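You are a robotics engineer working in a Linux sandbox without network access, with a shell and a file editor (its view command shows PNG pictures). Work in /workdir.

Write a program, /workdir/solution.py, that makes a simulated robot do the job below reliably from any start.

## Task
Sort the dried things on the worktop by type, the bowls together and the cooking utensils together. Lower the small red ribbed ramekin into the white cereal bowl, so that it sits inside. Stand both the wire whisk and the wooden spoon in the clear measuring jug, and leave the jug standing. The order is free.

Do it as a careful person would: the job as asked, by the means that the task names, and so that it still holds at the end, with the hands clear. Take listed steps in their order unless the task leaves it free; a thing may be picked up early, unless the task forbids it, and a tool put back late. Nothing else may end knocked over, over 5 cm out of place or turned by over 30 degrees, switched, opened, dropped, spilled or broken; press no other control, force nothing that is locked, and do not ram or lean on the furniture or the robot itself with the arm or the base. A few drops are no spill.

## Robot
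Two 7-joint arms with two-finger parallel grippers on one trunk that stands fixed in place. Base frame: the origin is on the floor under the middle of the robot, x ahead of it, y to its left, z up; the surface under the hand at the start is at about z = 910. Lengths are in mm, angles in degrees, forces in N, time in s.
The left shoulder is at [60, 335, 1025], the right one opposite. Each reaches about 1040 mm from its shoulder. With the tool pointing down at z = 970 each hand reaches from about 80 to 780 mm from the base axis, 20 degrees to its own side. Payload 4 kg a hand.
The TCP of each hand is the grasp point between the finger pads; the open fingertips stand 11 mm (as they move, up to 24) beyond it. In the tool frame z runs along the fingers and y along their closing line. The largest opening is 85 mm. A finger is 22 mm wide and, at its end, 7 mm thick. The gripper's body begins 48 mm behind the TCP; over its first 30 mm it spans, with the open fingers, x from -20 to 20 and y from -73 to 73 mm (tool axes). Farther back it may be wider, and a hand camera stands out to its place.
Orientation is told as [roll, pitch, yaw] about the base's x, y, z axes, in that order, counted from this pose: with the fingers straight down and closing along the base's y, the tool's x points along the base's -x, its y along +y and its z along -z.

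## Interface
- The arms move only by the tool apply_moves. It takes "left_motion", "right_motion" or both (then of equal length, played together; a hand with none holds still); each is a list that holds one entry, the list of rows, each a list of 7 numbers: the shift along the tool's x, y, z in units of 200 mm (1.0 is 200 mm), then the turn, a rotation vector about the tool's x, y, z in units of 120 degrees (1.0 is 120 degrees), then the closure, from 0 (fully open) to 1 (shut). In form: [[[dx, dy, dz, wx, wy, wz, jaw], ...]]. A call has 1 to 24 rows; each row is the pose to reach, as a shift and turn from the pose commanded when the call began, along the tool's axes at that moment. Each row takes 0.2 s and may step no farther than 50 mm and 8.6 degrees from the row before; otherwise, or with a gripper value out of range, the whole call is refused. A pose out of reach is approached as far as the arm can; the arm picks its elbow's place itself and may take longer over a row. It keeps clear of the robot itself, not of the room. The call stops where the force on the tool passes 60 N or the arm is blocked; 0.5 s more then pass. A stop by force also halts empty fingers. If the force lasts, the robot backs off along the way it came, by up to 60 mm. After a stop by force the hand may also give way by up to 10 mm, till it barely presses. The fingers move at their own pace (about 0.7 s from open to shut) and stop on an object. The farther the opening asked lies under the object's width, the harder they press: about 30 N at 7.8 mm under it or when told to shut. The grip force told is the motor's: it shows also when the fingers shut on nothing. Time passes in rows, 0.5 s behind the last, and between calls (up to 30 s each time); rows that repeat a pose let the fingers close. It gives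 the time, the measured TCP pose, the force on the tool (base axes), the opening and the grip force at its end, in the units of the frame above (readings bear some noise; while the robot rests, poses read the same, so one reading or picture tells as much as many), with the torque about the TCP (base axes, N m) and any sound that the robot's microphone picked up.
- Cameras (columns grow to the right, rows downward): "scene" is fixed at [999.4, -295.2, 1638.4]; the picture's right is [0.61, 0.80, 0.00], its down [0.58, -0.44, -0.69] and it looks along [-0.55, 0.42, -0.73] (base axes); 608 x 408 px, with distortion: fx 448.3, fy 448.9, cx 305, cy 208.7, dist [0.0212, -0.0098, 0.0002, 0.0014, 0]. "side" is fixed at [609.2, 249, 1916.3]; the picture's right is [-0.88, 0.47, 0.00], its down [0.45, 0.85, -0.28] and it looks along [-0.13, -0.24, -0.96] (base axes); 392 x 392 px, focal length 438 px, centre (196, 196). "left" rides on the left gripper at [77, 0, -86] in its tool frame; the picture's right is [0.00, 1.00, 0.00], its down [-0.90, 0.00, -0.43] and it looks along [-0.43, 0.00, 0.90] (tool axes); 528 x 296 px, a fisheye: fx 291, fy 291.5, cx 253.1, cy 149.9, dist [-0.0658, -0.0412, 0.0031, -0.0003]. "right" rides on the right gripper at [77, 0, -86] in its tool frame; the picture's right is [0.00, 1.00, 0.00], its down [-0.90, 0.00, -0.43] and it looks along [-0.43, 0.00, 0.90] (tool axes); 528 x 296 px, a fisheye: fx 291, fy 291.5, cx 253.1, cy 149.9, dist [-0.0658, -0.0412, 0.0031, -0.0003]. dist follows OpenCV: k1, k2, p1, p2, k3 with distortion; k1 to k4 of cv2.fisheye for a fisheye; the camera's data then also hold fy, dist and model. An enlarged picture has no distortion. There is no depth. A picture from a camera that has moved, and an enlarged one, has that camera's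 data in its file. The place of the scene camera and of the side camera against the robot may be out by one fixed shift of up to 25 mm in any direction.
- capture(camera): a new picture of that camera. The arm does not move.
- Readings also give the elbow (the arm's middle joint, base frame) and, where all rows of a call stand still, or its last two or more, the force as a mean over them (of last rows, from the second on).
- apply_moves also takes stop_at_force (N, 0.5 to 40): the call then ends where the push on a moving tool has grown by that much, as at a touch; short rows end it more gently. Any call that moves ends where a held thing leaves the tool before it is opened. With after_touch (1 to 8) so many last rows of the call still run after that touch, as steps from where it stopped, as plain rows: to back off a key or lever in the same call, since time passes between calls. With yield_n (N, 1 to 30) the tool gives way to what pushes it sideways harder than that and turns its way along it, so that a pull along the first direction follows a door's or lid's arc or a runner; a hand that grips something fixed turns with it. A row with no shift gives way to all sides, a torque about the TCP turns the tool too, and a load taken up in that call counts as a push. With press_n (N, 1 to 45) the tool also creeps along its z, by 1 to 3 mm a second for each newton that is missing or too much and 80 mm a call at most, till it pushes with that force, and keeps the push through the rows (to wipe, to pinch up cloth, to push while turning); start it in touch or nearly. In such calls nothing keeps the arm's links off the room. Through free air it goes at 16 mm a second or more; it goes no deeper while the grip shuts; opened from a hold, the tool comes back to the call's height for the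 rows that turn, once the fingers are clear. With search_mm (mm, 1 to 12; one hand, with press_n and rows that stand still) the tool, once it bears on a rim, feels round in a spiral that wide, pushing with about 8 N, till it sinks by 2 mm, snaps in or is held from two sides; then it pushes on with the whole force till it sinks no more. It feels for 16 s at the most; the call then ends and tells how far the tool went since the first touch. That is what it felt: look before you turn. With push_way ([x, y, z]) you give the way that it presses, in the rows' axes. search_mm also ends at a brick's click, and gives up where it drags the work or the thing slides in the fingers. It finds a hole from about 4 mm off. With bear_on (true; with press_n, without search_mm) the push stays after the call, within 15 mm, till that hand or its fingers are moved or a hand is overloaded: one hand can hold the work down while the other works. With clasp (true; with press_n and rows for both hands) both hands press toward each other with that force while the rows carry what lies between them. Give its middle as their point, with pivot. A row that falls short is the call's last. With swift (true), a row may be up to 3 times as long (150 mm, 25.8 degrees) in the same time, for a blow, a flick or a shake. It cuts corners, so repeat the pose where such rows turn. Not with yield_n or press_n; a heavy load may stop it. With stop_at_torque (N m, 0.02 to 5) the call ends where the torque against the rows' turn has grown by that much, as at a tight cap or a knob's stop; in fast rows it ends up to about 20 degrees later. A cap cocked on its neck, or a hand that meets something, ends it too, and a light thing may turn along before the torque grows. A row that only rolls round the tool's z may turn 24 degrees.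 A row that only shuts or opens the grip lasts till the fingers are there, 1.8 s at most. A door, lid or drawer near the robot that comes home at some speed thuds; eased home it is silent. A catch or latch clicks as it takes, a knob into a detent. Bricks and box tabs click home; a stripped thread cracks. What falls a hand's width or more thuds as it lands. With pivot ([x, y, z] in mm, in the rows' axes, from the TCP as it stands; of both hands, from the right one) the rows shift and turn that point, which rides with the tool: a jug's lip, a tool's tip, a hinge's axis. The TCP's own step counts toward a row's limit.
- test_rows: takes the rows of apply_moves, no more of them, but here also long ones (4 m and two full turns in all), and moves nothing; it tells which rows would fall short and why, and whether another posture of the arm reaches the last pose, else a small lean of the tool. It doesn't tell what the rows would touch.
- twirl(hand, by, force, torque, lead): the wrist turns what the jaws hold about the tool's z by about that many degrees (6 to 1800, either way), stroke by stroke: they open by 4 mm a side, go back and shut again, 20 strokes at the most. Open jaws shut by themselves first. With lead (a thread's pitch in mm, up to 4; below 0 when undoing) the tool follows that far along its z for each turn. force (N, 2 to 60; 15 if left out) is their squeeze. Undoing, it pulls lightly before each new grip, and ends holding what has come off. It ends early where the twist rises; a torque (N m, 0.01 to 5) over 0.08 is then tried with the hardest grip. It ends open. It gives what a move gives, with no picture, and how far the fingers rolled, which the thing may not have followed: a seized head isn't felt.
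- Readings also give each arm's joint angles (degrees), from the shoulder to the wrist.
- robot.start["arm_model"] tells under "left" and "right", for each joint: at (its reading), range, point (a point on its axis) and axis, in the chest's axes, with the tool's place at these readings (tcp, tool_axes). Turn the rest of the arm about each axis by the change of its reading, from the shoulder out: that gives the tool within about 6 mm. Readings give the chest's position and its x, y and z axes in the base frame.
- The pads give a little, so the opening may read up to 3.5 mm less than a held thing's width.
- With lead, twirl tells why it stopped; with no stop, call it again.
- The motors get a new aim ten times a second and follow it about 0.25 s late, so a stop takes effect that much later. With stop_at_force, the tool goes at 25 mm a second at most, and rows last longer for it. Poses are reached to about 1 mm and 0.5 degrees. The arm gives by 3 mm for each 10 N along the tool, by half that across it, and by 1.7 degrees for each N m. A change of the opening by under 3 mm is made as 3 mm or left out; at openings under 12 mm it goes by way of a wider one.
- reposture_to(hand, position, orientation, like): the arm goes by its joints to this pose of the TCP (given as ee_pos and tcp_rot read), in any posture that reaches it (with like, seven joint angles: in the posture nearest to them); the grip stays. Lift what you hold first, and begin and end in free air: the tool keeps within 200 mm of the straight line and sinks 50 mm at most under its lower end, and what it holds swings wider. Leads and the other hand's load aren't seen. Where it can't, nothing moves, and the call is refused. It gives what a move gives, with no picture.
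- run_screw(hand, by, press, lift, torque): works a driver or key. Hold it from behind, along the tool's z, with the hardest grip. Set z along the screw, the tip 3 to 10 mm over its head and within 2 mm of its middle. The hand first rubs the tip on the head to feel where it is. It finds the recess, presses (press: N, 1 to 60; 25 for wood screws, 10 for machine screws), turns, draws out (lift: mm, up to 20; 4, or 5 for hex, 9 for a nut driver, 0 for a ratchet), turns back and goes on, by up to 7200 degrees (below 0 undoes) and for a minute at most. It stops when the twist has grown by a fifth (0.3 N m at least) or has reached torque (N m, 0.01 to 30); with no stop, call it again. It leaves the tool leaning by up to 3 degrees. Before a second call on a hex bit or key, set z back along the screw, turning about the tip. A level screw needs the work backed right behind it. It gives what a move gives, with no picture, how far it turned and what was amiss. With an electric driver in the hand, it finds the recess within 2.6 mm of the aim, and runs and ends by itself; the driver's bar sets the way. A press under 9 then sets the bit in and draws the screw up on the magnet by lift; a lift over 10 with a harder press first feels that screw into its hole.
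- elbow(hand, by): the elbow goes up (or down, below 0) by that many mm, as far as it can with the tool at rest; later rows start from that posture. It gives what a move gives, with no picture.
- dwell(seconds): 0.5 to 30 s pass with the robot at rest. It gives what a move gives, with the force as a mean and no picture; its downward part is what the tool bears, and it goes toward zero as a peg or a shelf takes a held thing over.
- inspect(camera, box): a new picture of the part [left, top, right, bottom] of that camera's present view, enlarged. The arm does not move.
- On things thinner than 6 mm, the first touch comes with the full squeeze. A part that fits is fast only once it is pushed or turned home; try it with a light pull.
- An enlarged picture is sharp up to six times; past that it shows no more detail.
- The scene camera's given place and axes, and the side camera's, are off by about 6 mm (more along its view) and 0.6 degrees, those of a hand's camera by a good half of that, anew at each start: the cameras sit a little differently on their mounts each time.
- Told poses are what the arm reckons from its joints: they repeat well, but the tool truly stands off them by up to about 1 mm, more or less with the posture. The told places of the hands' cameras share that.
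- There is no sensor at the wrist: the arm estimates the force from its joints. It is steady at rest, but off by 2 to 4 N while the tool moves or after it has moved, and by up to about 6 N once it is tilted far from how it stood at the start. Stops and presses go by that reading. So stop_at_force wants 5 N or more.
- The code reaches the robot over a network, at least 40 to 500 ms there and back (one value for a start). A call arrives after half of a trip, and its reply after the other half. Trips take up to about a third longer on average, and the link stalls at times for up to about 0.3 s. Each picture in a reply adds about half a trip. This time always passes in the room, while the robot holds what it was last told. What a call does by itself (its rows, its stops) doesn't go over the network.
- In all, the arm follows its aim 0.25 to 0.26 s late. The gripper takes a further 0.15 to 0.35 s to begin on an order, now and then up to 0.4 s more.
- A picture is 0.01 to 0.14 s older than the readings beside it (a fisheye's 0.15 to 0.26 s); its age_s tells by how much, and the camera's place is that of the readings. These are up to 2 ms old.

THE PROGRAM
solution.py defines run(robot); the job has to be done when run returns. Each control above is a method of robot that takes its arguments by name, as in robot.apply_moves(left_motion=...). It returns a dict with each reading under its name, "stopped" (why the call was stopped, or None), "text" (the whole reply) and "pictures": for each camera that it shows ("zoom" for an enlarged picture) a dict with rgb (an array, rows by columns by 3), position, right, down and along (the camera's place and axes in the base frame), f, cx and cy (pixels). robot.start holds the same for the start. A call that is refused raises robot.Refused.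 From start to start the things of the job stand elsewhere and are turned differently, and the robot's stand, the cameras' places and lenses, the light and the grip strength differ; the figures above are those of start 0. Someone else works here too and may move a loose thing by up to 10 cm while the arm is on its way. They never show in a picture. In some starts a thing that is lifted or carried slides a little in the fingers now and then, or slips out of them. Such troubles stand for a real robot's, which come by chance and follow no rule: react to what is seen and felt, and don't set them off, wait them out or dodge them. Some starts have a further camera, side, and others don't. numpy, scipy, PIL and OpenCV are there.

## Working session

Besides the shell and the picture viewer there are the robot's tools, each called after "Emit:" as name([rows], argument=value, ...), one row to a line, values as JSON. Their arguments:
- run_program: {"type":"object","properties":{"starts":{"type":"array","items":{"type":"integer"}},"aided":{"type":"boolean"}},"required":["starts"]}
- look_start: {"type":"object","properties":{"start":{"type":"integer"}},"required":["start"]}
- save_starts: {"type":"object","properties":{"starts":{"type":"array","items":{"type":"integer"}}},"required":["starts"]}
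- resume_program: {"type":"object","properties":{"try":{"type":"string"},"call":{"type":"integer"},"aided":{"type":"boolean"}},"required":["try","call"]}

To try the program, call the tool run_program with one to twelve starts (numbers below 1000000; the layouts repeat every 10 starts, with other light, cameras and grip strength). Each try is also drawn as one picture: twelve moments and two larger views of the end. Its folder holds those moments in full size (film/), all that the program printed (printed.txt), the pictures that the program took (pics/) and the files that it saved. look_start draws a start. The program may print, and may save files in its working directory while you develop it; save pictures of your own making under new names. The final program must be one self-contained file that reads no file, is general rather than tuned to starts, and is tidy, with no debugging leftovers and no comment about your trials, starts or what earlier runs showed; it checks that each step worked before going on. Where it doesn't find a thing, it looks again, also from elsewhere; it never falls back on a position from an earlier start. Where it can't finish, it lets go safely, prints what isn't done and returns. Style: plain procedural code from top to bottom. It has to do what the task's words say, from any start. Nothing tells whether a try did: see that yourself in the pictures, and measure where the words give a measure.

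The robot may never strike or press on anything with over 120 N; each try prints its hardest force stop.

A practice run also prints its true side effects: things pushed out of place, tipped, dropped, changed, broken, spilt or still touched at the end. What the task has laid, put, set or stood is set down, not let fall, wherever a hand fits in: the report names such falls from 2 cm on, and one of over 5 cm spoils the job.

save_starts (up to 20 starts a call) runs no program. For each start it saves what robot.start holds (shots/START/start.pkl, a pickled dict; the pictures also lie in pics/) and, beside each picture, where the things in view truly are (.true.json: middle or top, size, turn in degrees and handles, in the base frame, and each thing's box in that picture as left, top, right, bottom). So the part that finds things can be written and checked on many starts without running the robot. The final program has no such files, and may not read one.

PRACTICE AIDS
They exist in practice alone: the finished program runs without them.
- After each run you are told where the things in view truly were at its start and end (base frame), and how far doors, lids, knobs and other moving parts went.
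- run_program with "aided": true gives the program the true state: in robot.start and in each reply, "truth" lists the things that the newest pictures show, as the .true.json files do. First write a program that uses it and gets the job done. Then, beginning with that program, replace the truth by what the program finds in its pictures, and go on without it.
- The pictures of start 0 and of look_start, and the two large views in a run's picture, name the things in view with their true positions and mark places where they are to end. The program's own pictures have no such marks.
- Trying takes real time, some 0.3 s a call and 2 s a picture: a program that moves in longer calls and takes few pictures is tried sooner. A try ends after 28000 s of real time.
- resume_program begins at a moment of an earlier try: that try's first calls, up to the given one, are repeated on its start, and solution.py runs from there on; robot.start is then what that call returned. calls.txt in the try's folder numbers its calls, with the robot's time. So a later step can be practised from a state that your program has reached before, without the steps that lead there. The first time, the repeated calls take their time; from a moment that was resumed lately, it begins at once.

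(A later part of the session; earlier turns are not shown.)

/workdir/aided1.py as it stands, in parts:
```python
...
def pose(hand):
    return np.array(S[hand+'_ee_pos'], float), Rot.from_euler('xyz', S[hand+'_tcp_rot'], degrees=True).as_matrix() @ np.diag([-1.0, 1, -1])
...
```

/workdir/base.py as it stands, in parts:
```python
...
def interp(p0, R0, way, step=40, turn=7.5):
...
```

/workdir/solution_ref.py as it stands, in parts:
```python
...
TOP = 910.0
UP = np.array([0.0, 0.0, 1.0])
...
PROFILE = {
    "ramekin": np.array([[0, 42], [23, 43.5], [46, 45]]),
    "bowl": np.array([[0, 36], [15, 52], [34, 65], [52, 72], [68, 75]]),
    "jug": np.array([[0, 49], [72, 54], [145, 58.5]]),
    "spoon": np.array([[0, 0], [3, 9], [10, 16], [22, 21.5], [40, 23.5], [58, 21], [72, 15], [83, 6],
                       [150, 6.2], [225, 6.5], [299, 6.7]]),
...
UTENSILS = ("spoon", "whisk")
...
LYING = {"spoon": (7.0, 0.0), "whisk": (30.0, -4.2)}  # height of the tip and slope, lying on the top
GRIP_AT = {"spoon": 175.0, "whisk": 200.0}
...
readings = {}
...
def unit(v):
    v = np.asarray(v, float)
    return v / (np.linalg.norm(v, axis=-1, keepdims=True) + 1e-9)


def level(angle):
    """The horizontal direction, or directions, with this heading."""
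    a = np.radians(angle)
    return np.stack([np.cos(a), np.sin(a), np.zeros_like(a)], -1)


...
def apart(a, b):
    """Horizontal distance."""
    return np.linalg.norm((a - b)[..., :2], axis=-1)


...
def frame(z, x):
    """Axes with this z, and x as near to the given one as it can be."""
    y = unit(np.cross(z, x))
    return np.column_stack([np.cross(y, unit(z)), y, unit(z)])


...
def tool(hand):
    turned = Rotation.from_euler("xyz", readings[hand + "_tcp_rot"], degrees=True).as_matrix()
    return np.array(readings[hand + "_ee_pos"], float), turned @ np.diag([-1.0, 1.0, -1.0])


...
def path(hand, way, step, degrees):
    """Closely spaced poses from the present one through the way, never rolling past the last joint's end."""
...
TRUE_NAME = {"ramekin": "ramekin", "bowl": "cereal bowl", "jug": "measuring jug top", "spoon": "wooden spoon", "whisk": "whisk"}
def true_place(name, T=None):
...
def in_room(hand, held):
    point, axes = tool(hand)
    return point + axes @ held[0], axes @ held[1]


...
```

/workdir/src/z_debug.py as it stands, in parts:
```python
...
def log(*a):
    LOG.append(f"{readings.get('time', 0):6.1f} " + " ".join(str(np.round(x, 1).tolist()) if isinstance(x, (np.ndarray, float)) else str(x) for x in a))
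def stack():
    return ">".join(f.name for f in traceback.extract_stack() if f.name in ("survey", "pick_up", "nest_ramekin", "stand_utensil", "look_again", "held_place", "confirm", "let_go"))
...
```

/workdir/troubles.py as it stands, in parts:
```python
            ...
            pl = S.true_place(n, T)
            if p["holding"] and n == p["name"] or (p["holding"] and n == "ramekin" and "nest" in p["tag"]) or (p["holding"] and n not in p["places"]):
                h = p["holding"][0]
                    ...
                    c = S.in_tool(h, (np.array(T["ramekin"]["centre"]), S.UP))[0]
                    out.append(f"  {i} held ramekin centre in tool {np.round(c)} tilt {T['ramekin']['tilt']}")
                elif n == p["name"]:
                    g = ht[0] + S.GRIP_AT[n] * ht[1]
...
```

```bash
cd /workdir && sed -i 's/if p\["holding"\] and n == p\["name"\] or (p\["holding"\] and n == "ramekin" and "nest" in p\["tag"\]) or (p\["holding"\] and n not in p\["places"\]):/if p["holding"] and n not in p["places"]:/; s/elif n == p\["name"\]:/else:/' troubles.py && python3 troubles.py runs/006_* | sed 's/centre in tool//g; s/grip pt//g; s/\. / /g; s/  */ /g' | cut -c1-700
for d in runs/006_*; do echo $d $(grep -B1 "TRUE before" $d/log.txt | grep apply | sed 's/.*\] \(\[[-0-9, ]*\]\) op.*/\1/' | tr '\n' ' ') $(grep -c "out of reach" $d/log.txt) $(grep -c "leant" $d/log.txt); done
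```

```text
runs/006_start11 grip 25.3 5 MOVED ramekin by [ 33 -41 0.] turn 0 [kin>pick_up>look_again ramekin]| 10 held ramekin [-2 40 31.] tilt 1| 16 held spoon [ 0 -0 19.] pivot -1| 18 held spoon [ 2 0 19.] pivot -1| 25 held whisk [0 0 8.] pivot -9| 27 held whisk [0 0 8.] pivot -8
runs/006_start13 grip 41.1 7 held ramekin [-10 41 29.] tilt 1| 8 held ramekin [-9 41 28.] tilt 1| 13 held spoon [ 0 -0 19.] pivot -1| 15 held spoon [ 1 -0 18.] pivot -1| 22 held whisk [1 0 9.] pivot -9| 24 held whisk [ 1 -0 9.] pivot -9| 25 held whisk [-0 -0 9.] pivot -9
runs/006_start14 grip 30.9 7 held ramekin [-3 41 33.] tilt 3| 8 held ramekin [-2 40 32.] tilt 2| 11 MOVED spoon by [-23 -61 0.] turn 1 [sil>pick_up>look_again spoon]| 16 held spoon [ 3 3 17.] pivot 4| 18 held spoon [ 2 3 16.] pivot 5| 25 held whisk [-1 3 9.] pivot -8| 27 held whisk [-8 3 8.] pivot -7| 28 held whisk [-8 3 8.] pivot -8
runs/006_start15 grip 41.5 7 held ramekin [-6 40 31.] tilt 1| 8 held ramekin [-6 40 30.] tilt 2| 13 held spoon [-1 -0 18.] pivot 0| 15 held spoon [-0 -1 18.] pivot -1| 20 MOVED whisk by [51 44 0.] turn 1 [sil>pick_up>look_again whisk]| 32 held whisk [-1 -0 8.] pivot -9| 34 held whisk [-1 0 8.] pivot -9
runs/006_start16 grip 23.4 7 held ramekin [-3 41 33.] tilt 3| 8 held ramekin [-3 41 32.] tilt 2| 11 MOVED whisk by [ 54 -48 0.] turn 0 [sil>pick_up>look_again spoon]| 13 held spoon [-5 1 17.] pivot 0| 15 held spoon [-6 1 18.] pivot 0| 24 held whisk [-0 1 8.] pivot -8| 26 held whisk [1 0 8.] pivot -8| 27 held whisk [1 1 8.] pivot -8
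runs/006_start17 grip 24.6 7 held ramekin [-8 39 30.] tilt 2| 8 held ramekin [-8 39 29.] tilt 2| 13 held spoon [ 1 -0 18.] pivot -1| 15 held spoon [ 0 -1 18.] pivot -2| 22 held whisk [-0 0 9.] pivot -9| 24 held whisk [0 1 9.] pivot -9| 25 held whisk [0 0 9.] pivot -9| 33 held whisk [1 0 9.] pivot -9| 35 held whisk [-0 -0 9.] pivot -9| 36 held whisk [1 1 9.] pivot -9| 44 held whisk [1 0 8.] pivot -8| 47 held whisk [1 0 8.] pivot -9| 55 held whisk [ 0 -0 9.] pivot -8| 57 held whisk [0 1 9.] pivot -8| 58 held whisk [-1 1 8.] pivot -8
runs/006_start18 grip 29.1 5 MOVED ramekin by [ -3 -63 0.] turn 0 [kin>pick_up>look_again ramekin]| 10 held ramekin [-6 40 32.] tilt 4| 11 held ramekin [-5 40 32.] tilt 4| 16 held spoon [-0 -0 19.] pivot -2| 18 held spoon [-1 1 20.] pivot -1| 19 held spoon [ 0 1 20.] pivot -1| 25 held whisk [-1 -1 11.] pivot -3| 27 held whisk [-1 0 11.] pivot -4
runs/006_start19 grip 35.8 7 held ramekin [-3 40 30.] tilt 2| 8 held ramekin [-3 40 30.] tilt 1| 13 held spoon [ 0 0 18.] pivot -1| 15 held spoon [-1 -0 18.] pivot -1| 22 held whisk [1 0 7.] pivot -9| 24 held whisk [1 0 8.] pivot -9| 25 held whisk [ 1 -0 8.] pivot -9
runs/006_start20 grip 23.6 5 MOVED ramekin by [ 57 -15 0.] turn 0 [kin>pick_up>look_again ramekin]| 6 MOVED ramekin by [18 -5 0.] turn 0 [kin>pick_up>look_again ramekin]| 11 held ramekin [-6 41 31.] tilt 2| 17 held spoon [-2 -1 18.] pivot -1| 19 held spoon [-2 -1 18.] pivot -2| 20 held spoon [-1 -1 18.] pivot -2| 26 held whisk [ 0 -0 7.] pivot -9| 28 held whisk [-1 -0 7.] pivot -9| 29 held whisk [-1 1 6.] pivot -9
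runs/006_start21 grip 44.8 7 held ramekin [-3 40 35.] tilt 2| 8 held ramekin [-3 39 35.] tilt 2| 20 held spoon [11 -0 15.] pivot 6| 22 held spoon [11 -0 14.] pivot 5| 29 MOVED whisk by [-6 -7 0.] turn 2 [survey whisk]| 36 held whisk [1 0 8.] pivot -9| 38 held whisk [ 2 -0 8.] pivot -8
runs/006_start22 grip 40.9 7 held ramekin [-11 39 30.] tilt 8| 8 held ramekin [-12 39 30.] tilt 7| 13 held spoon [ 1 0 18.] pivot -1| 15 held spoon [ 0 0 18.] pivot -1| 16 held spoon [ 0 -0 17.] pivot -2| 22 held whisk [ 1 -0 9.] pivot -5| 24 held whisk [ 1 -0 8.] pivot -6| 25 held whisk [ 2 -0 8.] pivot -6
runs/006_start6 grip 35.4 5 MOVED ramekin by [ -4 -63 0.] turn 0 [kin>pick_up>look_again ramekin]| 10 held ramekin [-2 40 31.] tilt 3| 11 held ramekin [-3 41 33.] tilt 3| 16 MOVED spoon by [-12 -3 0.] turn 0 [survey spoon]| 23 held spoon [ 2 -0 17.] pivot 3| 25 held spoon [ 2 -0 17.] pivot 4| 32 held whisk [1 0 9.] pivot -8| 34 held whisk [-0 -0 8.] pivot -8| 35 held whisk [ 1 -0 8.] pivot -8
runs/006_start11 [7, 35, -10, 103, -3, -37, 8] [11, 43, -13, 115, 0, -77, 35] 0 0
runs/006_start13 [-2, 39, -29, 99, -10, -36, 26] [8, 46, -22, 112, 1, -74, 42] 0 0
runs/006_start14 [12, 38, -7, 88, -6, -21, 10] [31, 44, 13, 106, -2, -66, 19] 0 0
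runs/006_start15 [-3, 40, -35, 99, -14, -37, 32] [9, 45, -23, 112, 1, -75, 42] 0 0
runs/006_start16 [13, 52, -15, 64, -15, -15, 26] [19, 54, -10, 82, 0, -54, 34] 0 0
runs/006_start17 [53, 64, 84, 99, -151, 54, 96] 4 5
runs/006_start18 [2, 39, -26, 100, -8, -40, 21] [10, 42, -23, 113, -6, -68, 44] 0 0
runs/006_start19 [17, 40, -5, 90, -1, -30, 5] [46, 50, 34, 105, -3, -69, 2] 0 0
runs/006_start20 [5, 39, -26, 99, -9, -37, 22] [9, 48, -29, 111, 2, -74, 46] 0 0
runs/006_start21 [11, 32, -4, 100, -1, -25, 4] [0, 47, -29, 116, 2, -78, 47] 0 0
runs/006_start22 [27, 40, 19, 92, 10, -32, -19] [41, 46, 30, 106, -3, -63, 6] 0 0
runs/006_start6 [15, 51, -10, 63, -17, -11, 25] [18, 54, -10, 83, 0, -55, 34] 0 0
```

```bash
cd /workdir && cat > data.py <<'EOF'
import pickle, glob, cv2, numpy as np
import solution_ref as R
def load(d):
    P = pickle.load(open(d + "/pics.pkl", "rb"))
    for i, p in enumerate(P):
        p["rgb"] = cv2.imdecode(p["jpg"], 1); p["id"] = f"{d[-11:].replace('start','').strip('/')}#{i}"
    return P
def true(p, n):
    return R.true_place(n, p["truth"]) if R.TRUE_NAME[n] in p["truth"] else None
def proj(p, X):
    l = (X - p["position"]) @ np.column_stack([p["right"], p["down"], p["along"]])
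    return np.array([p["cx"], p["cy"]]) + p["f"] * l[..., :2] / np.maximum(l[..., 2:], 1)
def save(ims, cols, out="tmp/m.png", size=None):
    ims = [np.ascontiguousarray((cv2.resize(i, (size, size), interpolation=cv2.INTER_AREA) if size else i)[..., ::-1]) for i in ims]
    while len(ims) % cols: ims.append(np.zeros_like(ims[0]))
    cv2.imwrite(out, np.vstack([np.hstack(ims[i:i + cols]) for i in range(0, len(ims), cols)]))
EOF
cat > tmp/col.py <<'EOF'
import sys; sys.path.insert(0,'/workdir')
from data import *
import matplotlib; matplotlib.use("Agg")
EOF
python3 -c "import matplotlib" 2>&1; cat > tmp/col.py <<'EOF'
import sys; sys.path.insert(0,'/workdir')
from data import *
np.set_printoptions(precision=2, suppress=True)
W=[];SP={};RM=[];ims=[]
for d in sorted(glob.glob('runs/006_*')):
    P=load(d)
    for p in P:
        L=np.log(cv2.GaussianBlur(p['rgb'].astype(np.float32),(0,0),1)+10)
        C=np.dstack([L[...,0]-L[...,1],L[...,1]-L[...,2],L.mean(2)])
        br=C[...,2]>np.percentile(C[...,2],70)
        w=np.median(C[br],0); W.append(w)
        def at(X):
            u=np.round(proj(p,X)).astype(int); ok=(u>=0).all(1)&(u<528).all(1)
            return C[u[ok,1],u[ok,0]]-w
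        if 'wooden spoon' in p['now'] and (p['name']=='spoon' or 'survey' in p['tag']):
            f,a=true(p,'spoon')
            v=at(f+a*np.array([20,30,40,50,60.])[:,None]) if a[2]<.5 and 'survey' in p['tag'] else at(f+a*np.array([220,240,260,280.])[:,None]) if 'survey' not in p['tag'] else []
            if len(v): SP.setdefault(p['tag'].split('>')[-1],[]).append(np.median(v,0))
        if 'ramekin' in p['now'] and (p['name']=='ramekin' or 'survey' in p['tag']):
            f,a=true(p,'ramekin'); u=np.round(proj(p,f+a*40)).astype(int)
            r=int(60*p['f']/np.linalg.norm(f-p['position']))
            if (u>20).all() and (u<500).all():
                c=(C[max(u[1]-r,0):u[1]+r,max(u[0]-r,0):u[0]+r]-w).reshape(-1,3); k=np.argsort(-c[:,0])[:len(c)//40]; RM.append(np.median(c[k],0))
    ims+= [P[2]['rgb']]
print('white',np.percentile(W,[0,5,50,95,100],axis=0).T)
for k,v in SP.items(): print('spoon',k,len(v),np.percentile(v,[0,10,25,50,90,100],axis=0).T)
print('red',np.percentile(RM,[0,5,25,50,95,100],axis=0).T)
save(ims,4,size=380)
EOF
python3 tmp/col.py
```

```text
Traceback (most recent call last):
  File "<string>", line 1, in <module>
    import matplotlib
ModuleNotFoundError: No module named 'matplotlib'
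white [[-0.1  -0.06  0.02  0.09  0.22]
 [-0.02  0.    0.1   0.17  0.29]
 [ 4.76  5.04  5.3   5.55  5.58]]
spoon survey 48 [[-0.25  0.17  0.2   0.23  0.26  0.34]
 [-0.01  0.27  0.33  0.37  0.45  0.71]
 [-2.25 -0.84 -0.52 -0.4  -0.29 -0.23]]
spoon look_again 45 [[ 0.02  0.11  0.2   0.22  0.26  0.3 ]
 [-0.02  0.2   0.3   0.38  0.44  0.49]
 [-0.59 -0.5  -0.44 -0.34 -0.15 -0.02]]
spoon held_place 24 [[ 0.1   0.21  0.23  0.26  0.31  0.35]
 [ 0.09  0.27  0.33  0.39  0.57  0.63]
 [-0.56 -0.41 -0.3  -0.17 -0.05  0.01]]
spoon stand_utensil 24 [[ 0.01  0.14  0.18  0.21  0.27  0.34]
 [ 0.09  0.21  0.28  0.34  0.47  0.56]
 [-0.71 -0.54 -0.39 -0.22 -0.09 -0.06]]
red [[ 0.25  0.5   0.71  0.87  1.41  1.67]
 [-0.02  0.02  0.11  0.21  0.5   0.79]
 [-2.23 -2.04 -1.3  -1.05 -0.44 -0.27]]
```

View /workdir/tmp/m.png

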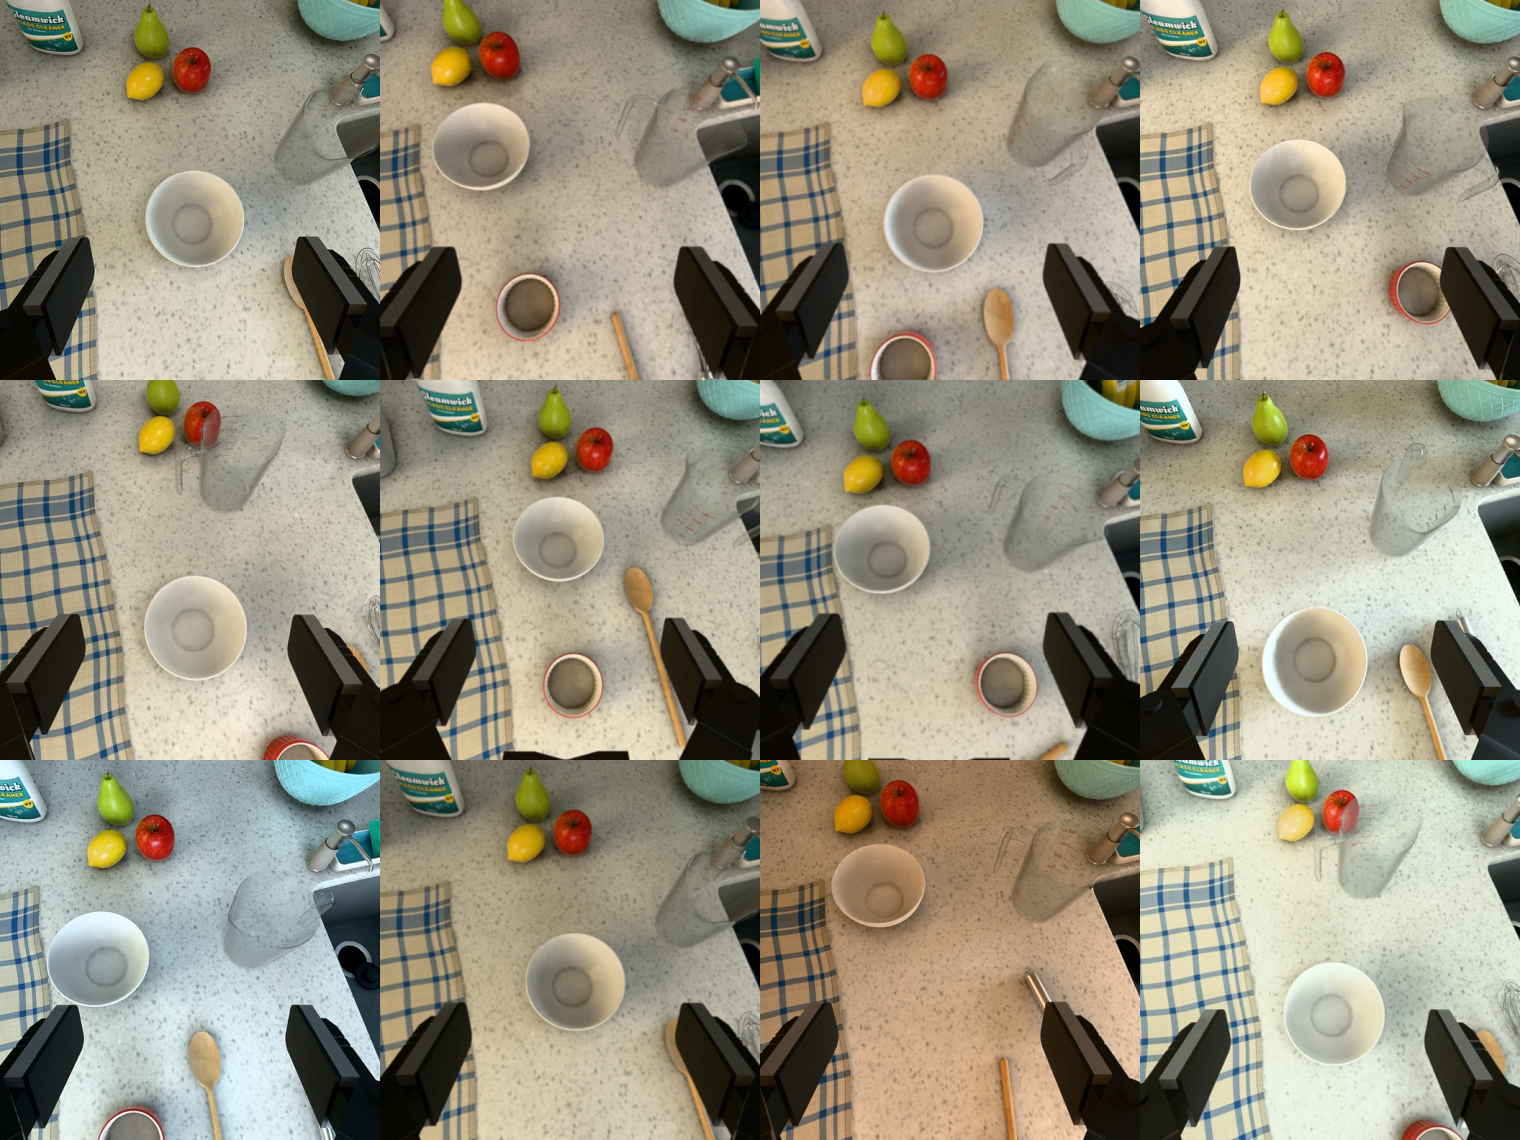

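```bash
cd /workdir && cat > tmp/j1.py <<'EOF'
import sys; sys.path.insert(0,'/workdir')
from data import *
ims=[]
for d in sorted(glob.glob('runs/006_*')):
    P=load(d)
    J=[p for p in P if p['name']=='jug']
    ims.append(J[-1]['rgb'] if len(ims)%2 else J[1]['rgb'])
save(ims,4,size=400)
EOF
python3 tmp/j1.py
```

```text
(no output)
```

View /workdir/tmp/m.png

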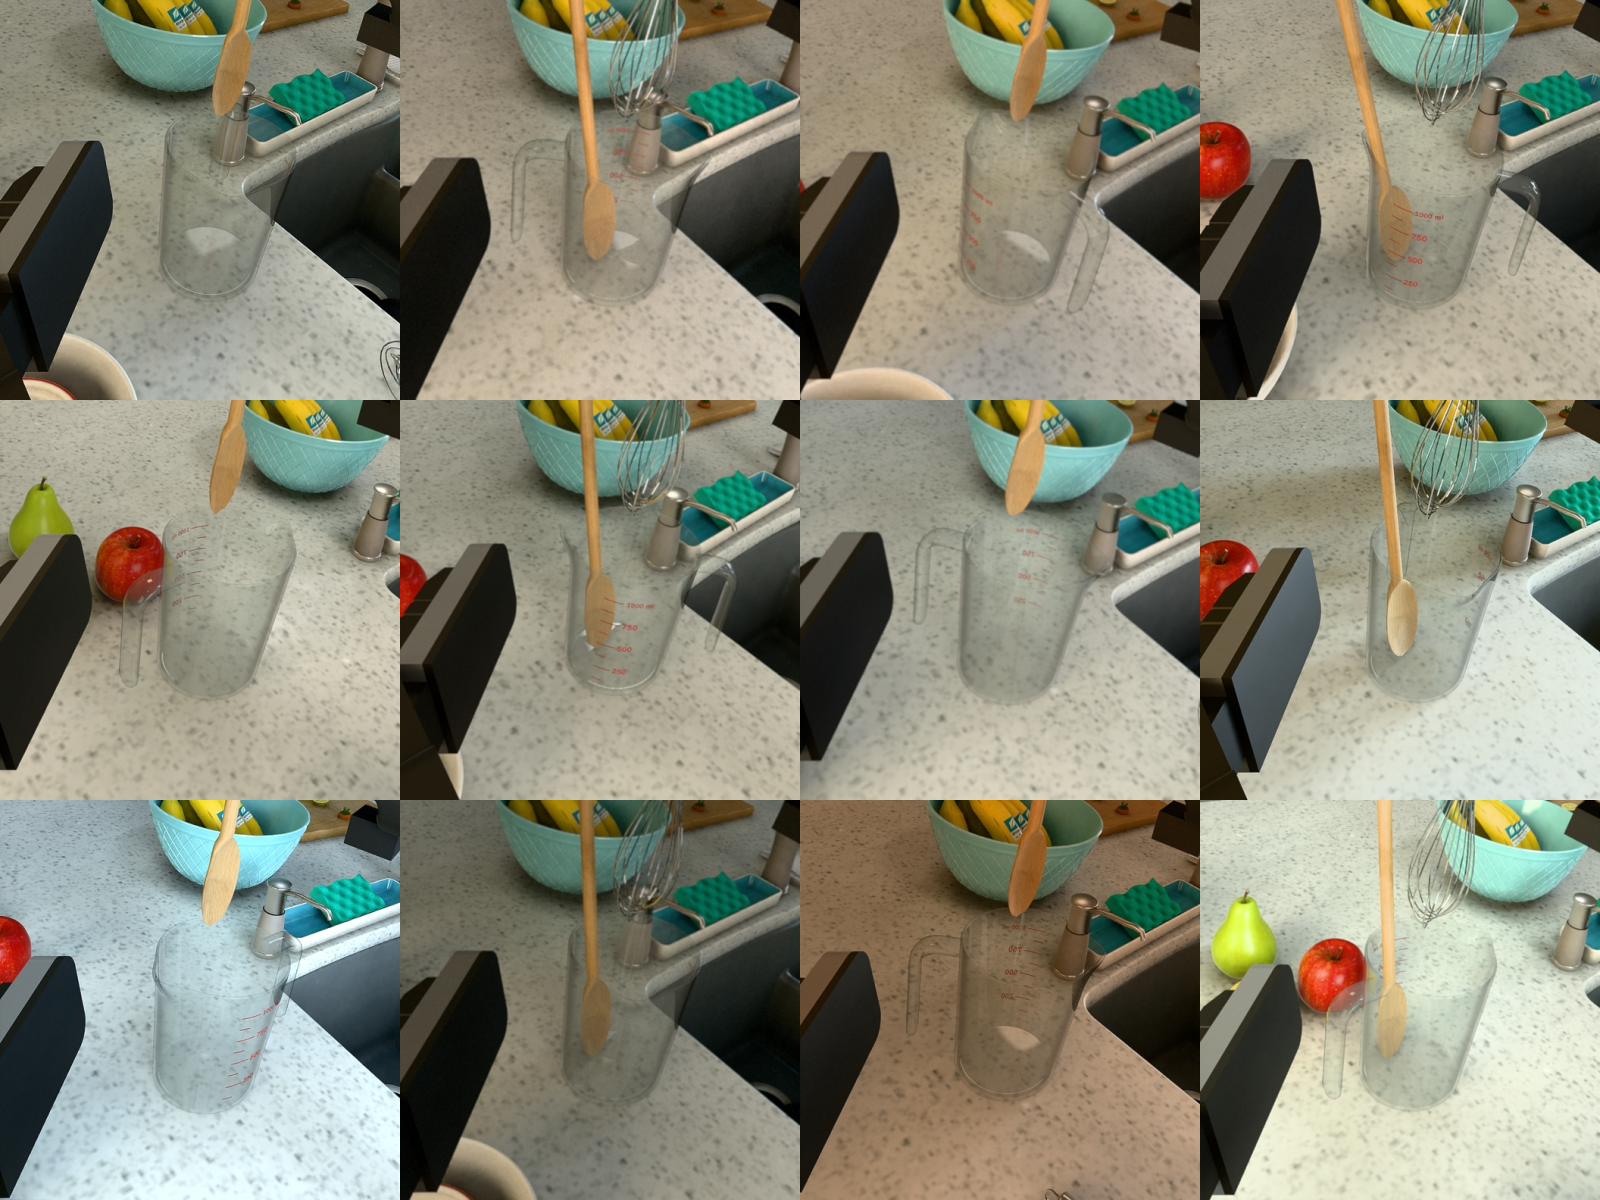

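```bash
cd /workdir && cat > vis1.py <<'EOF'
import itertools
from scipy.ndimage import maximum_filter
from solution_ref import *

def project(view, points):
    local = (points - view["eye"]) @ view["axes"]
    return view["centre"] + view["f"] * local[..., :2] / np.maximum(local[..., 2:], 1.0)

def ring(s, radius, first=0, last=360, count=40):
    a = np.radians(np.linspace(first, last, count + 1))
    return np.column_stack([np.full_like(a, s), radius * np.cos(a), radius * np.sin(a)])

def flank(name, share, stations):
    s = np.asarray(stations, float)
    return np.column_stack([s, 0 * s, share * np.interp(s, *PROFILE[name].T)])

def lines(*polylines):
    return np.concatenate([np.stack([(l[1:] + l[:-1]) / 2, unit(l[1:] - l[:-1])], 1) for l in polylines]).astype(np.float32)

def prepare(shot, covers):
    view = {"eye": shot["position"], "axes": np.column_stack([shot["right"], shot["down"], shot["along"]]),
            "f": shot["f"], "centre": np.array([shot["cx"], shot["cy"]])}
    view = {k: np.float32(v) for k, v in view.items()}
    seen = np.ones(shot["rgb"].shape[:2], np.uint8)
    for points in covers:
        cv2.fillConvexPoly(seen, cv2.convexHull(project(view, points).astype(np.int32)), 0)
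    light = np.log(cv2.GaussianBlur(shot["rgb"].astype(np.float32), (0, 0), PAR["s"]) + 10)
    gx, gy = cv2.Sobel(light, -1, 1, 0) / 8, cv2.Sobel(light, -1, 0, 1) / 8
    xx, yy, xy = (gx * gx).mean(2), (gy * gy).mean(2), (gx * gy).mean(2)
    energy = xx + yy + PAR["k"] ** 2
    tone = np.dstack([light[..., 0] - light[..., 1], light[..., 1] - light[..., 2], light.mean(2)])
    tone -= np.median(tone[tone[..., 2] >= np.percentile(tone[..., 2], 70)], 0)
    redder, yellower, brighter = np.moveaxis(tone, 2, 0)
    red = np.clip((redder - 0.6 * yellower - 0.12) / 0.2, 0, 1)
    wood = np.clip(np.minimum(redder - 0.07, 0.5 * (yellower - 0.12)) / 0.07, 0, 1) * (1 - red) * (brighter > -1.1)
    pale = np.clip((0.3 - np.hypot(redder, yellower)) / 0.12, 0, 1) * np.clip((brighter + 1.1) / 0.3, 0, 1)
    red = cv2.dilate(red, np.ones((3, 3)))
    maps = np.dstack([np.ones_like(red), (yy - xx) / energy, -2 * xy / energy, gx.mean(2) / np.sqrt(energy), gy.mean(2) / np.sqrt(energy), red, wood, pale])
    view["maps"] = [np.float32(maps * seen[..., None])]
    for _ in range(5):
        view["maps"].append(cv2.pyrDown(view["maps"][-1]))
    return view
PAR = {"s": 1.0, "k": 0.008}

def finger_covers(pose, opening):
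    half, tip = opening / 2, 26 - 13 * (opening / 85) ** 2
    corners = np.array([[13, half - 2, tip], [-13, half - 2, tip], [13, half + 11, tip], [21, half + 30, -25], [24, 80, -50], [-13, half - 4, -50], [15, half - 4, -50]])
    return [pose[0] + (corners * [1, side, 1]) @ pose[1].T for side in (-1, 1)]

def view_of(p):
    readings.update(p["readings"])
    h = p["hand"]; pose = tool(h)
    covers = finger_covers(pose, readings[h + "_opening"])
    if h in p["holding"]:
        foot, axis = in_room(h, p["held"])
        A = frame(axis, level(0))[:, [2, 0, 1]]
        covers.append(foot + np.vstack([ring(0, 46), ring(50, 50)]) @ A.T)
    return prepare(p, covers)
EOF
cat > tmp/m1.py <<'EOF'
import sys; sys.path.insert(0,'/workdir')
from data import *
from vis1 import *
ims=[]
for d,idx in (('runs/006_start13',(2,4,5,7)),('runs/006_start22',(3,6,8,11)),('runs/006_start6',(0,20,22,26))):
    P=load(d)
    for i in idx:
        v=view_of(P[i]); m=v['maps'][0]
        im=P[i]['rgb'].copy()
        cs,_=cv2.findContours((m[...,0]==0).astype(np.uint8),cv2.RETR_LIST,1); cv2.drawContours(im,cs,-1,(0,255,0),1)
        ims.append(np.hstack([cv2.resize(im,(264,264),interpolation=3),cv2.resize((m[...,5:8]*255).astype(np.uint8),(264,264),interpolation=3)]))
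save(ims,3)
EOF
python3 tmp/m1.py
```

```text
(no output)
```

View /workdir/tmp/m.png

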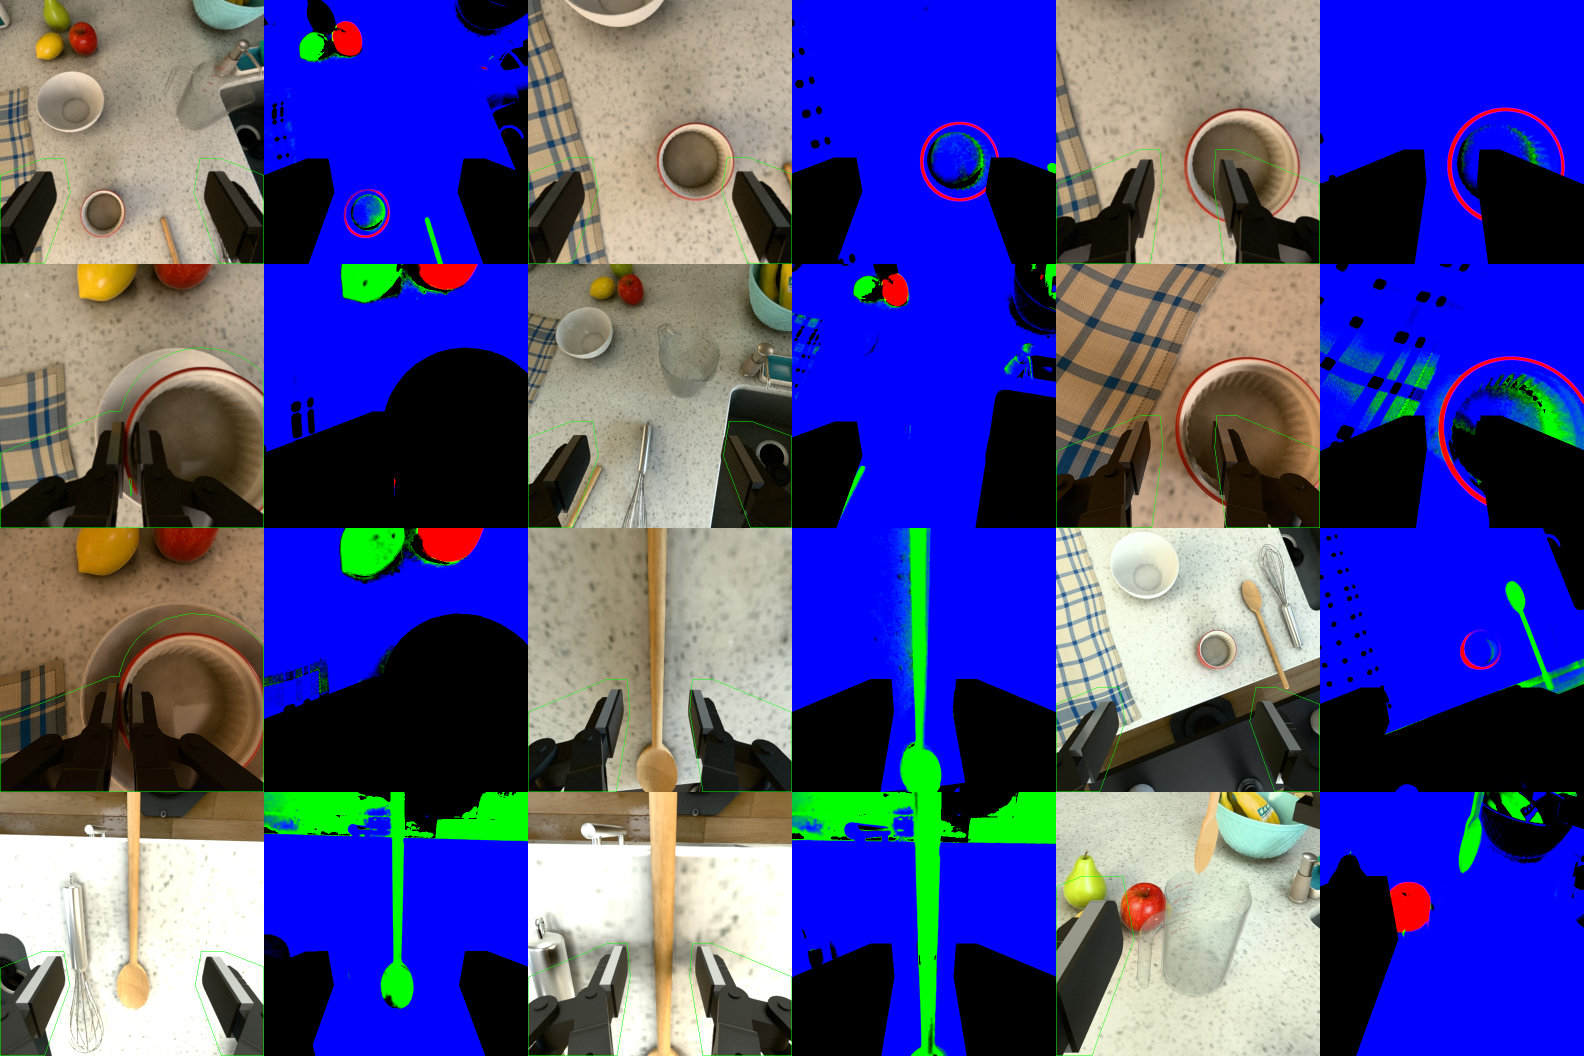

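```bash
cd /workdir && cat >> vis1.py <<'EOF'

def finger_covers(pose, opening):
    half, tip = opening / 2, 25 - 13 * (opening / 85) ** 2
    corners = np.array([[12, half - 1, tip], [-12, half - 1, tip], [12, half + 9, tip], [14, half + 22, -18], [16, 76, -50], [-12, half - 3, -50]])
    return [pose[0] + (corners * [1, side, 1]) @ pose[1].T for side in (-1, 1)]

EDGE, DARKER, RED, WOOD, PALE = range(5)
def both(name, stations, share=1.0, out=0.0):
    l = flank(name, share, stations) + [0, 0, out]
    return [l, l[::-1] * [1, 1, -1]]
def across(s, half):
    return np.array([[s, 0, -half], [s, 0, 0], [s, 0, half]])
JUG_U = [flank("jug", -1, np.linspace(135, 0, 13)), ring(0, 49, -90, 90, 14), flank("jug", 1, np.linspace(0, 135, 13))]
HEAD = [0, 3, 10, 22, 38, 55, 72, 83]
CUES = {
 "ramekin": [(EDGE, 1.0, lines(ring(45, 44, count=28))), (RED, 0.5, lines(ring(42, 44, count=14))), (RED, -0.8, lines(ring(46, 18, count=5)))],
 "bowl": [(EDGE, 1.0, lines(ring(67, 74))), (PALE, 0.1, lines(ring(68, 62, count=8)))],
 "jug": [(EDGE, 0.8, lines(*JUG_U)), (DARKER, 0.5, lines(*JUG_U)), (EDGE, 0.2, lines(ring(144, 58, count=20))), (PALE, 0.1, lines(ring(0, 35, count=6)))],
 "spoon": [(EDGE, 0.4, lines(*both("spoon", HEAD))), (EDGE, 0.5, lines(*both("spoon", np.linspace(83, 299, 8)))), (WOOD, 0.5, lines(flank("spoon", 0, np.linspace(0, 299, 13)))),
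           (WOOD, -0.15, lines(*both("spoon", np.linspace(85, 299, 4), out=11), across(-9, 8), across(308, 8)))],
 "whisk": [(EDGE, 0.5, lines(*both("whisk", np.linspace(171, 279, 6)), across(279, 7))), (EDGE, 0.7, lines(*both("whisk", [0, 3, 10, 22, 45, 75, 105, 130, 161]), *both("whisk", [15, 45, 80, 120, 161], 0.45))),
           (WOOD, -0.5, lines(flank("whisk", 0, np.linspace(0, 279, 6)))), (EDGE, -0.5, lines(*both("whisk", np.linspace(60, 279, 5), out=16), flank("whisk", 0, [-40, -25, -10]), flank("whisk", 0, [300, 315, 330])))],
}
PRIOR = 0.35
def cue_values(name, views, foot, axis, blur):
    foot, axis = np.float32(foot), np.float32(np.broadcast_to(axis, foot.shape))
    middle = foot + axis * np.float32(PROFILE[name][-1, 0] / 2)
    found, seen = np.zeros((2, len(CUES[name]), len(foot)))
    for view in views:
        sight = middle - view["eye"]
        side = np.float32(unit(np.cross(axis, sight)))
        basis = np.stack([axis, np.cross(axis, side), side], 1) @ view["axes"]
        origin = sight @ view["axes"]
        rows = np.flatnonzero(np.abs(project(view, middle) - 264).max(1) < 264 + 120 * view["f"] / np.maximum(origin[:, 2], 50))
        if not len(rows): continue
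        depth = int(np.clip(np.round(np.log2(blur * view["f"] / np.median(np.abs(origin[rows, 2])) / 0.7)), 0, 5))
        origin = ((foot[rows] - view["eye"]) @ view["axes"])[:, None]
        basis = basis[rows]
        for k, (kind, _, marks) in enumerate(CUES[name]):
            local = origin + marks[:, 0] @ basis
            ray = local[..., :2] / np.maximum(local[..., 2:], 1)
            maps = cv2.remap(view["maps"][depth], (view["centre"] + view["f"] * ray) / 2 ** depth, None, cv2.INTER_LINEAR)
            if kind in (EDGE, DARKER):
                way = marks[:, 1] @ basis
                dx, dy = way[..., 0] - ray[..., 0] * way[..., 2], way[..., 1] - ray[..., 1] * way[..., 2]
                size = dx * dx + dy * dy + 1e-9
                value = (maps[..., 1] * (dx * dx - dy * dy) + maps[..., 2] * 2 * dx * dy) / size if kind == EDGE else (maps[..., 3] * dy - maps[..., 4] * dx) / np.sqrt(size)
            else:
                value = maps[..., 3 + kind]
            found[k, rows] += value.mean(1)
            seen[k, rows] += maps[..., 0].mean(1)
    return found / (seen + PRIOR)

def match(name, views, foot, axis, blur):
    w = np.array([c[1] for c in CUES[name]])
    axis = np.broadcast_to(axis, foot.shape)
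    out = []
    for i in range(0, len(foot), 8000):
        v = cue_values(name, views, foot[i:i + 8000], axis[i:i + 8000], blur)
        v[w < 0] = np.maximum(v[w < 0], 0)
        out.append(w @ v)
    return np.concatenate(out)

def fit(name, views, place_of, low, high, steps, fine=1.5, top=30):
    steps = np.array(steps, float)
    grid = np.stack(np.meshgrid(*[np.arange(a, b + s / 2, s) for a, b, s in zip(low, high, steps)], indexing="ij"), -1)
    k = len(steps)
    scores = match(name, views, *place_of(grid.reshape(-1, k)), steps[0] / 2).reshape(grid.shape[:-1])
    peak = scores == maximum_filter(scores, 3)
    best = grid[peak][np.argsort(-scores[peak])[:top]]
    moves = np.array(list(itertools.product((0, -1, 1), repeat=k)))
    for share in (0.5, 0.5, 0.25, 0.25, 0.125, 0.125):
        tries = best[:, None] + moves * steps * share
        scores = match(name, views, *place_of(tries.reshape(-1, k)), max(steps[0] * share * 0.6, fine)).reshape(len(best), -1)
        best = tries[np.arange(len(best)), scores.argmax(1)]
    order = np.argsort(-scores.max(1))
    foot, axis = place_of(best[order])
    return scores.max(1)[order], foot, np.broadcast_to(axis, foot.shape)

def upright(q, height=TOP):
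    return np.column_stack([q, np.full(len(q), height)]), UP
def lying(name):
    height, slope = LYING[name]
    def place_of(q):
        axis = level(q[:, 2]) * np.cos(np.radians(slope)) + UP * np.sin(np.radians(slope))
        foot = np.column_stack([q[:, :2] - 150 * axis[:, :2], np.full(len(q), TOP + height)])
        return foot, axis
    return place_of
def search_all(name, views):
    if name in UTENSILS:
        return fit(name, views, lying(name), [220, -350, 0], [900, 400, 354], [12, 12, 6], 2.0)
    return fit(name, views, upright, [250, -380], [1020, 400], [8, 8], 2.0)
def err(name, a, b):
    s = GRIP_AT.get(name, 0)
    return np.hypot(apart(a[0] + s * a[1], b[0] + s * b[1]), np.degrees(np.arccos(np.clip((a[1] * b[1]).sum(-1), -1, 1))))
EOF
cat > ev1.py <<'EOF'
import sys, time
from data import *
import vis1 as V
np.set_printoptions(precision=2, suppress=True, linewidth=200)
names = sys.argv[1].split(',')
for d in sorted(glob.glob('runs/00[5-9]_*')):
    P = load(d)
    views = [V.view_of(p) for p in P[:4]]
    s = d[-7:]
    for n in names:
        t0 = time.time()
        sc, f, a = V.search_all(n, views)
        e = V.err(n, (f, a), true(P[3], n))
        ok = e < 20
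        it = np.flatnonzero(ok)[:1]; i_f = np.flatnonzero(~ok)[0]
        cv = V.cue_values(n, views, f, a, 2.0)
        s += f" | {n} " + (f"T {sc[it[0]]:.2f} e{e[it[0]]:.0f} {cv[:, it[0]]}" if len(it) else "MISS") + f" F {sc[i_f]:.2f} e{e[i_f]:.0f} {cv[:, i_f]} {time.time() - t0:.1f}s"
    print(s)
EOF
python3 ev1.py ramekin,bowl; python3 ev1.py jug
```

```text
start10 | ramekin T 0.89 e4 [0.66 0.46 0.  ] F 0.43 e471 [0.38 0.09 0.  ] 0.2s | bowl T 0.61 e6 [0.52 0.87] F 0.33 e222 [0.29 0.4 ] 0.2s
_start4 | ramekin T 1.09 e3 [0.79 0.6  0.  ] F 0.53 e458 [0.49 0.08 0.  ] 0.2s | bowl T 0.82 e3 [0.73 0.89] F 0.34 e229 [0.28 0.57] 0.2s
start11 | ramekin T 1.03 e2 [0.77 0.52 0.  ] F 0.56 e615 [0.52 0.06 0.  ] 0.2s | bowl T 0.86 e4 [0.77 0.9 ] F 0.33 e471 [0.33 0.  ] 0.2s
start13 | ramekin T 0.97 e8 [0.75 0.44 0.  ] F 0.44 e232 [0.44 0.   0.  ] 0.2s | bowl T 0.64 e5 [0.55 0.85] F 0.32 e516 [0.26 0.57] 0.2s
start14 | ramekin T 1.05 e2 [0.78 0.52 0.  ] F 0.52 e456 [0.5  0.05 0.  ] 0.2s | bowl T 0.84 e3 [0.75 0.9 ] F 0.36 e210 [0.29 0.64] 0.2s
start15 | ramekin T 0.86 e4 [0.64 0.44 0.  ] F 0.43 e428 [0.43 0.01 0.  ] 0.2s | bowl T 0.65 e6 [0.57 0.87] F 0.39 e246 [0.34 0.59] 0.2s
start16 | ramekin T 0.95 e4 [0.74 0.43 0.  ] F 0.50 e597 [0.47 0.07 0.  ] 0.2s | bowl T 0.67 e2 [0.58 0.91] F 0.34 e176 [0.26 0.8 ] 0.2s
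start17 | ramekin T 0.88 e1 [0.69 0.38 0.  ] F 0.49 e387 [0.46 0.05 0.  ] 0.2s | bowl T 0.72 e2 [0.64 0.85] F 0.34 e247 [0.27 0.75] 0.2s
start18 | ramekin T 1.00 e1 [0.75 0.49 0.  ] F 0.51 e418 [0.5  0.01 0.  ] 0.2s | bowl T 0.77 e2 [0.68 0.86] F 0.34 e249 [0.27 0.7 ] 0.2s
start19 | ramekin T 0.93 e4 [0.64 0.57 0.  ] F 0.52 e630 [0.49 0.06 0.  ] 0.2s | bowl T 0.70 e5 [0.62 0.86] F 0.45 e23 [0.36 0.9 ] 0.2s
start20 | ramekin T 1.07 e5 [0.79 0.57 0.  ] F 0.47 e468 [0.41 0.11 0.  ] 0.2s | bowl T 0.78 e5 [0.7  0.85] F 0.33 e553 [0.28 0.53] 0.2s
start21 | ramekin T 0.82 e7 [0.68 0.28 0.  ] F 0.57 e609 [0.56 0.02 0.  ] 0.2s | bowl T 0.67 e2 [0.58 0.9 ] F 0.38 e239 [0.31 0.7 ] 0.2s
start22 | ramekin T 0.92 e3 [0.7  0.44 0.  ] F 0.43 e626 [0.42 0.02 0.  ] 0.1s | bowl T 0.71 e1 [0.63 0.85] F 0.34 e345 [0.29 0.52] 0.1s
_start6 | ramekin T 0.88 e4 [0.71 0.33 0.  ] F 0.35 e461 [0.35 0.   0.  ] 0.1s | bowl T 0.62 e4 [0.53 0.9 ] F 0.32 e276 [0.23 0.85] 0.1s
start10 | jug T 0.72 e1 [0.47 0.4  0.26 0.9 ] F 0.52 e358 [0.29 0.4  0.1  0.59] 0.2s
_start4 | jug T 0.84 e4 [0.55 0.52 0.27 0.87] F 0.55 e258 [0.26 0.4  0.24 0.92] 0.2s
start11 | jug T 0.86 e2 [0.56 0.54 0.26 0.9 ] F 0.54 e256 [0.29 0.37 0.18 0.92] 0.3s
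start13 | jug T 0.67 e4 [0.45 0.39 0.14 0.88] F 0.50 e304 [0.22 0.44 0.07 0.87] 0.3s
start14 | jug T 0.85 e3 [0.55 0.54 0.27 0.86] F 0.59 e263 [0.28 0.46 0.26 0.92] 0.3s
start15 | jug T 0.54 e5 [0.31 0.34 0.15 0.89] F 0.53 e463 [0.33 0.38 0.15 0.49] 0.3s
start16 | jug T 0.83 e1 [0.54 0.55 0.19 0.85] F 0.62 e478 [0.36 0.49 0.1  0.68] 0.3s
start17 | jug T 0.73 e3 [0.48 0.46 0.18 0.87] F 0.51 e267 [0.24 0.41 0.13 0.88] 0.2s
start18 | jug T 0.74 e1 [0.46 0.49 0.21 0.89] F 0.60 e245 [ 0.37  0.48 -0.01  0.62] 0.2s
start19 | jug T 0.80 e3 [0.57 0.44 0.22 0.86] F 0.50 e247 [0.28 0.5  0.11 0.  ] 0.2s
start20 | jug T 0.71 e2 [0.46 0.42 0.24 0.9 ] F 0.54 e364 [0.27 0.48 0.12 0.59] 0.2s
start21 | jug T 0.75 e6 [0.49 0.44 0.24 0.9 ] F 0.55 e261 [0.3  0.39 0.13 0.92] 0.2s
start22 | jug T 0.63 e8 [0.4  0.41 0.1  0.86] F 0.45 e283 [0.17 0.35 0.28 0.86] 0.2s
_start6 | jug T 0.84 e3 [0.55 0.54 0.22 0.85] F 0.60 e480 [0.38 0.4  0.11 0.72] 0.2s
```

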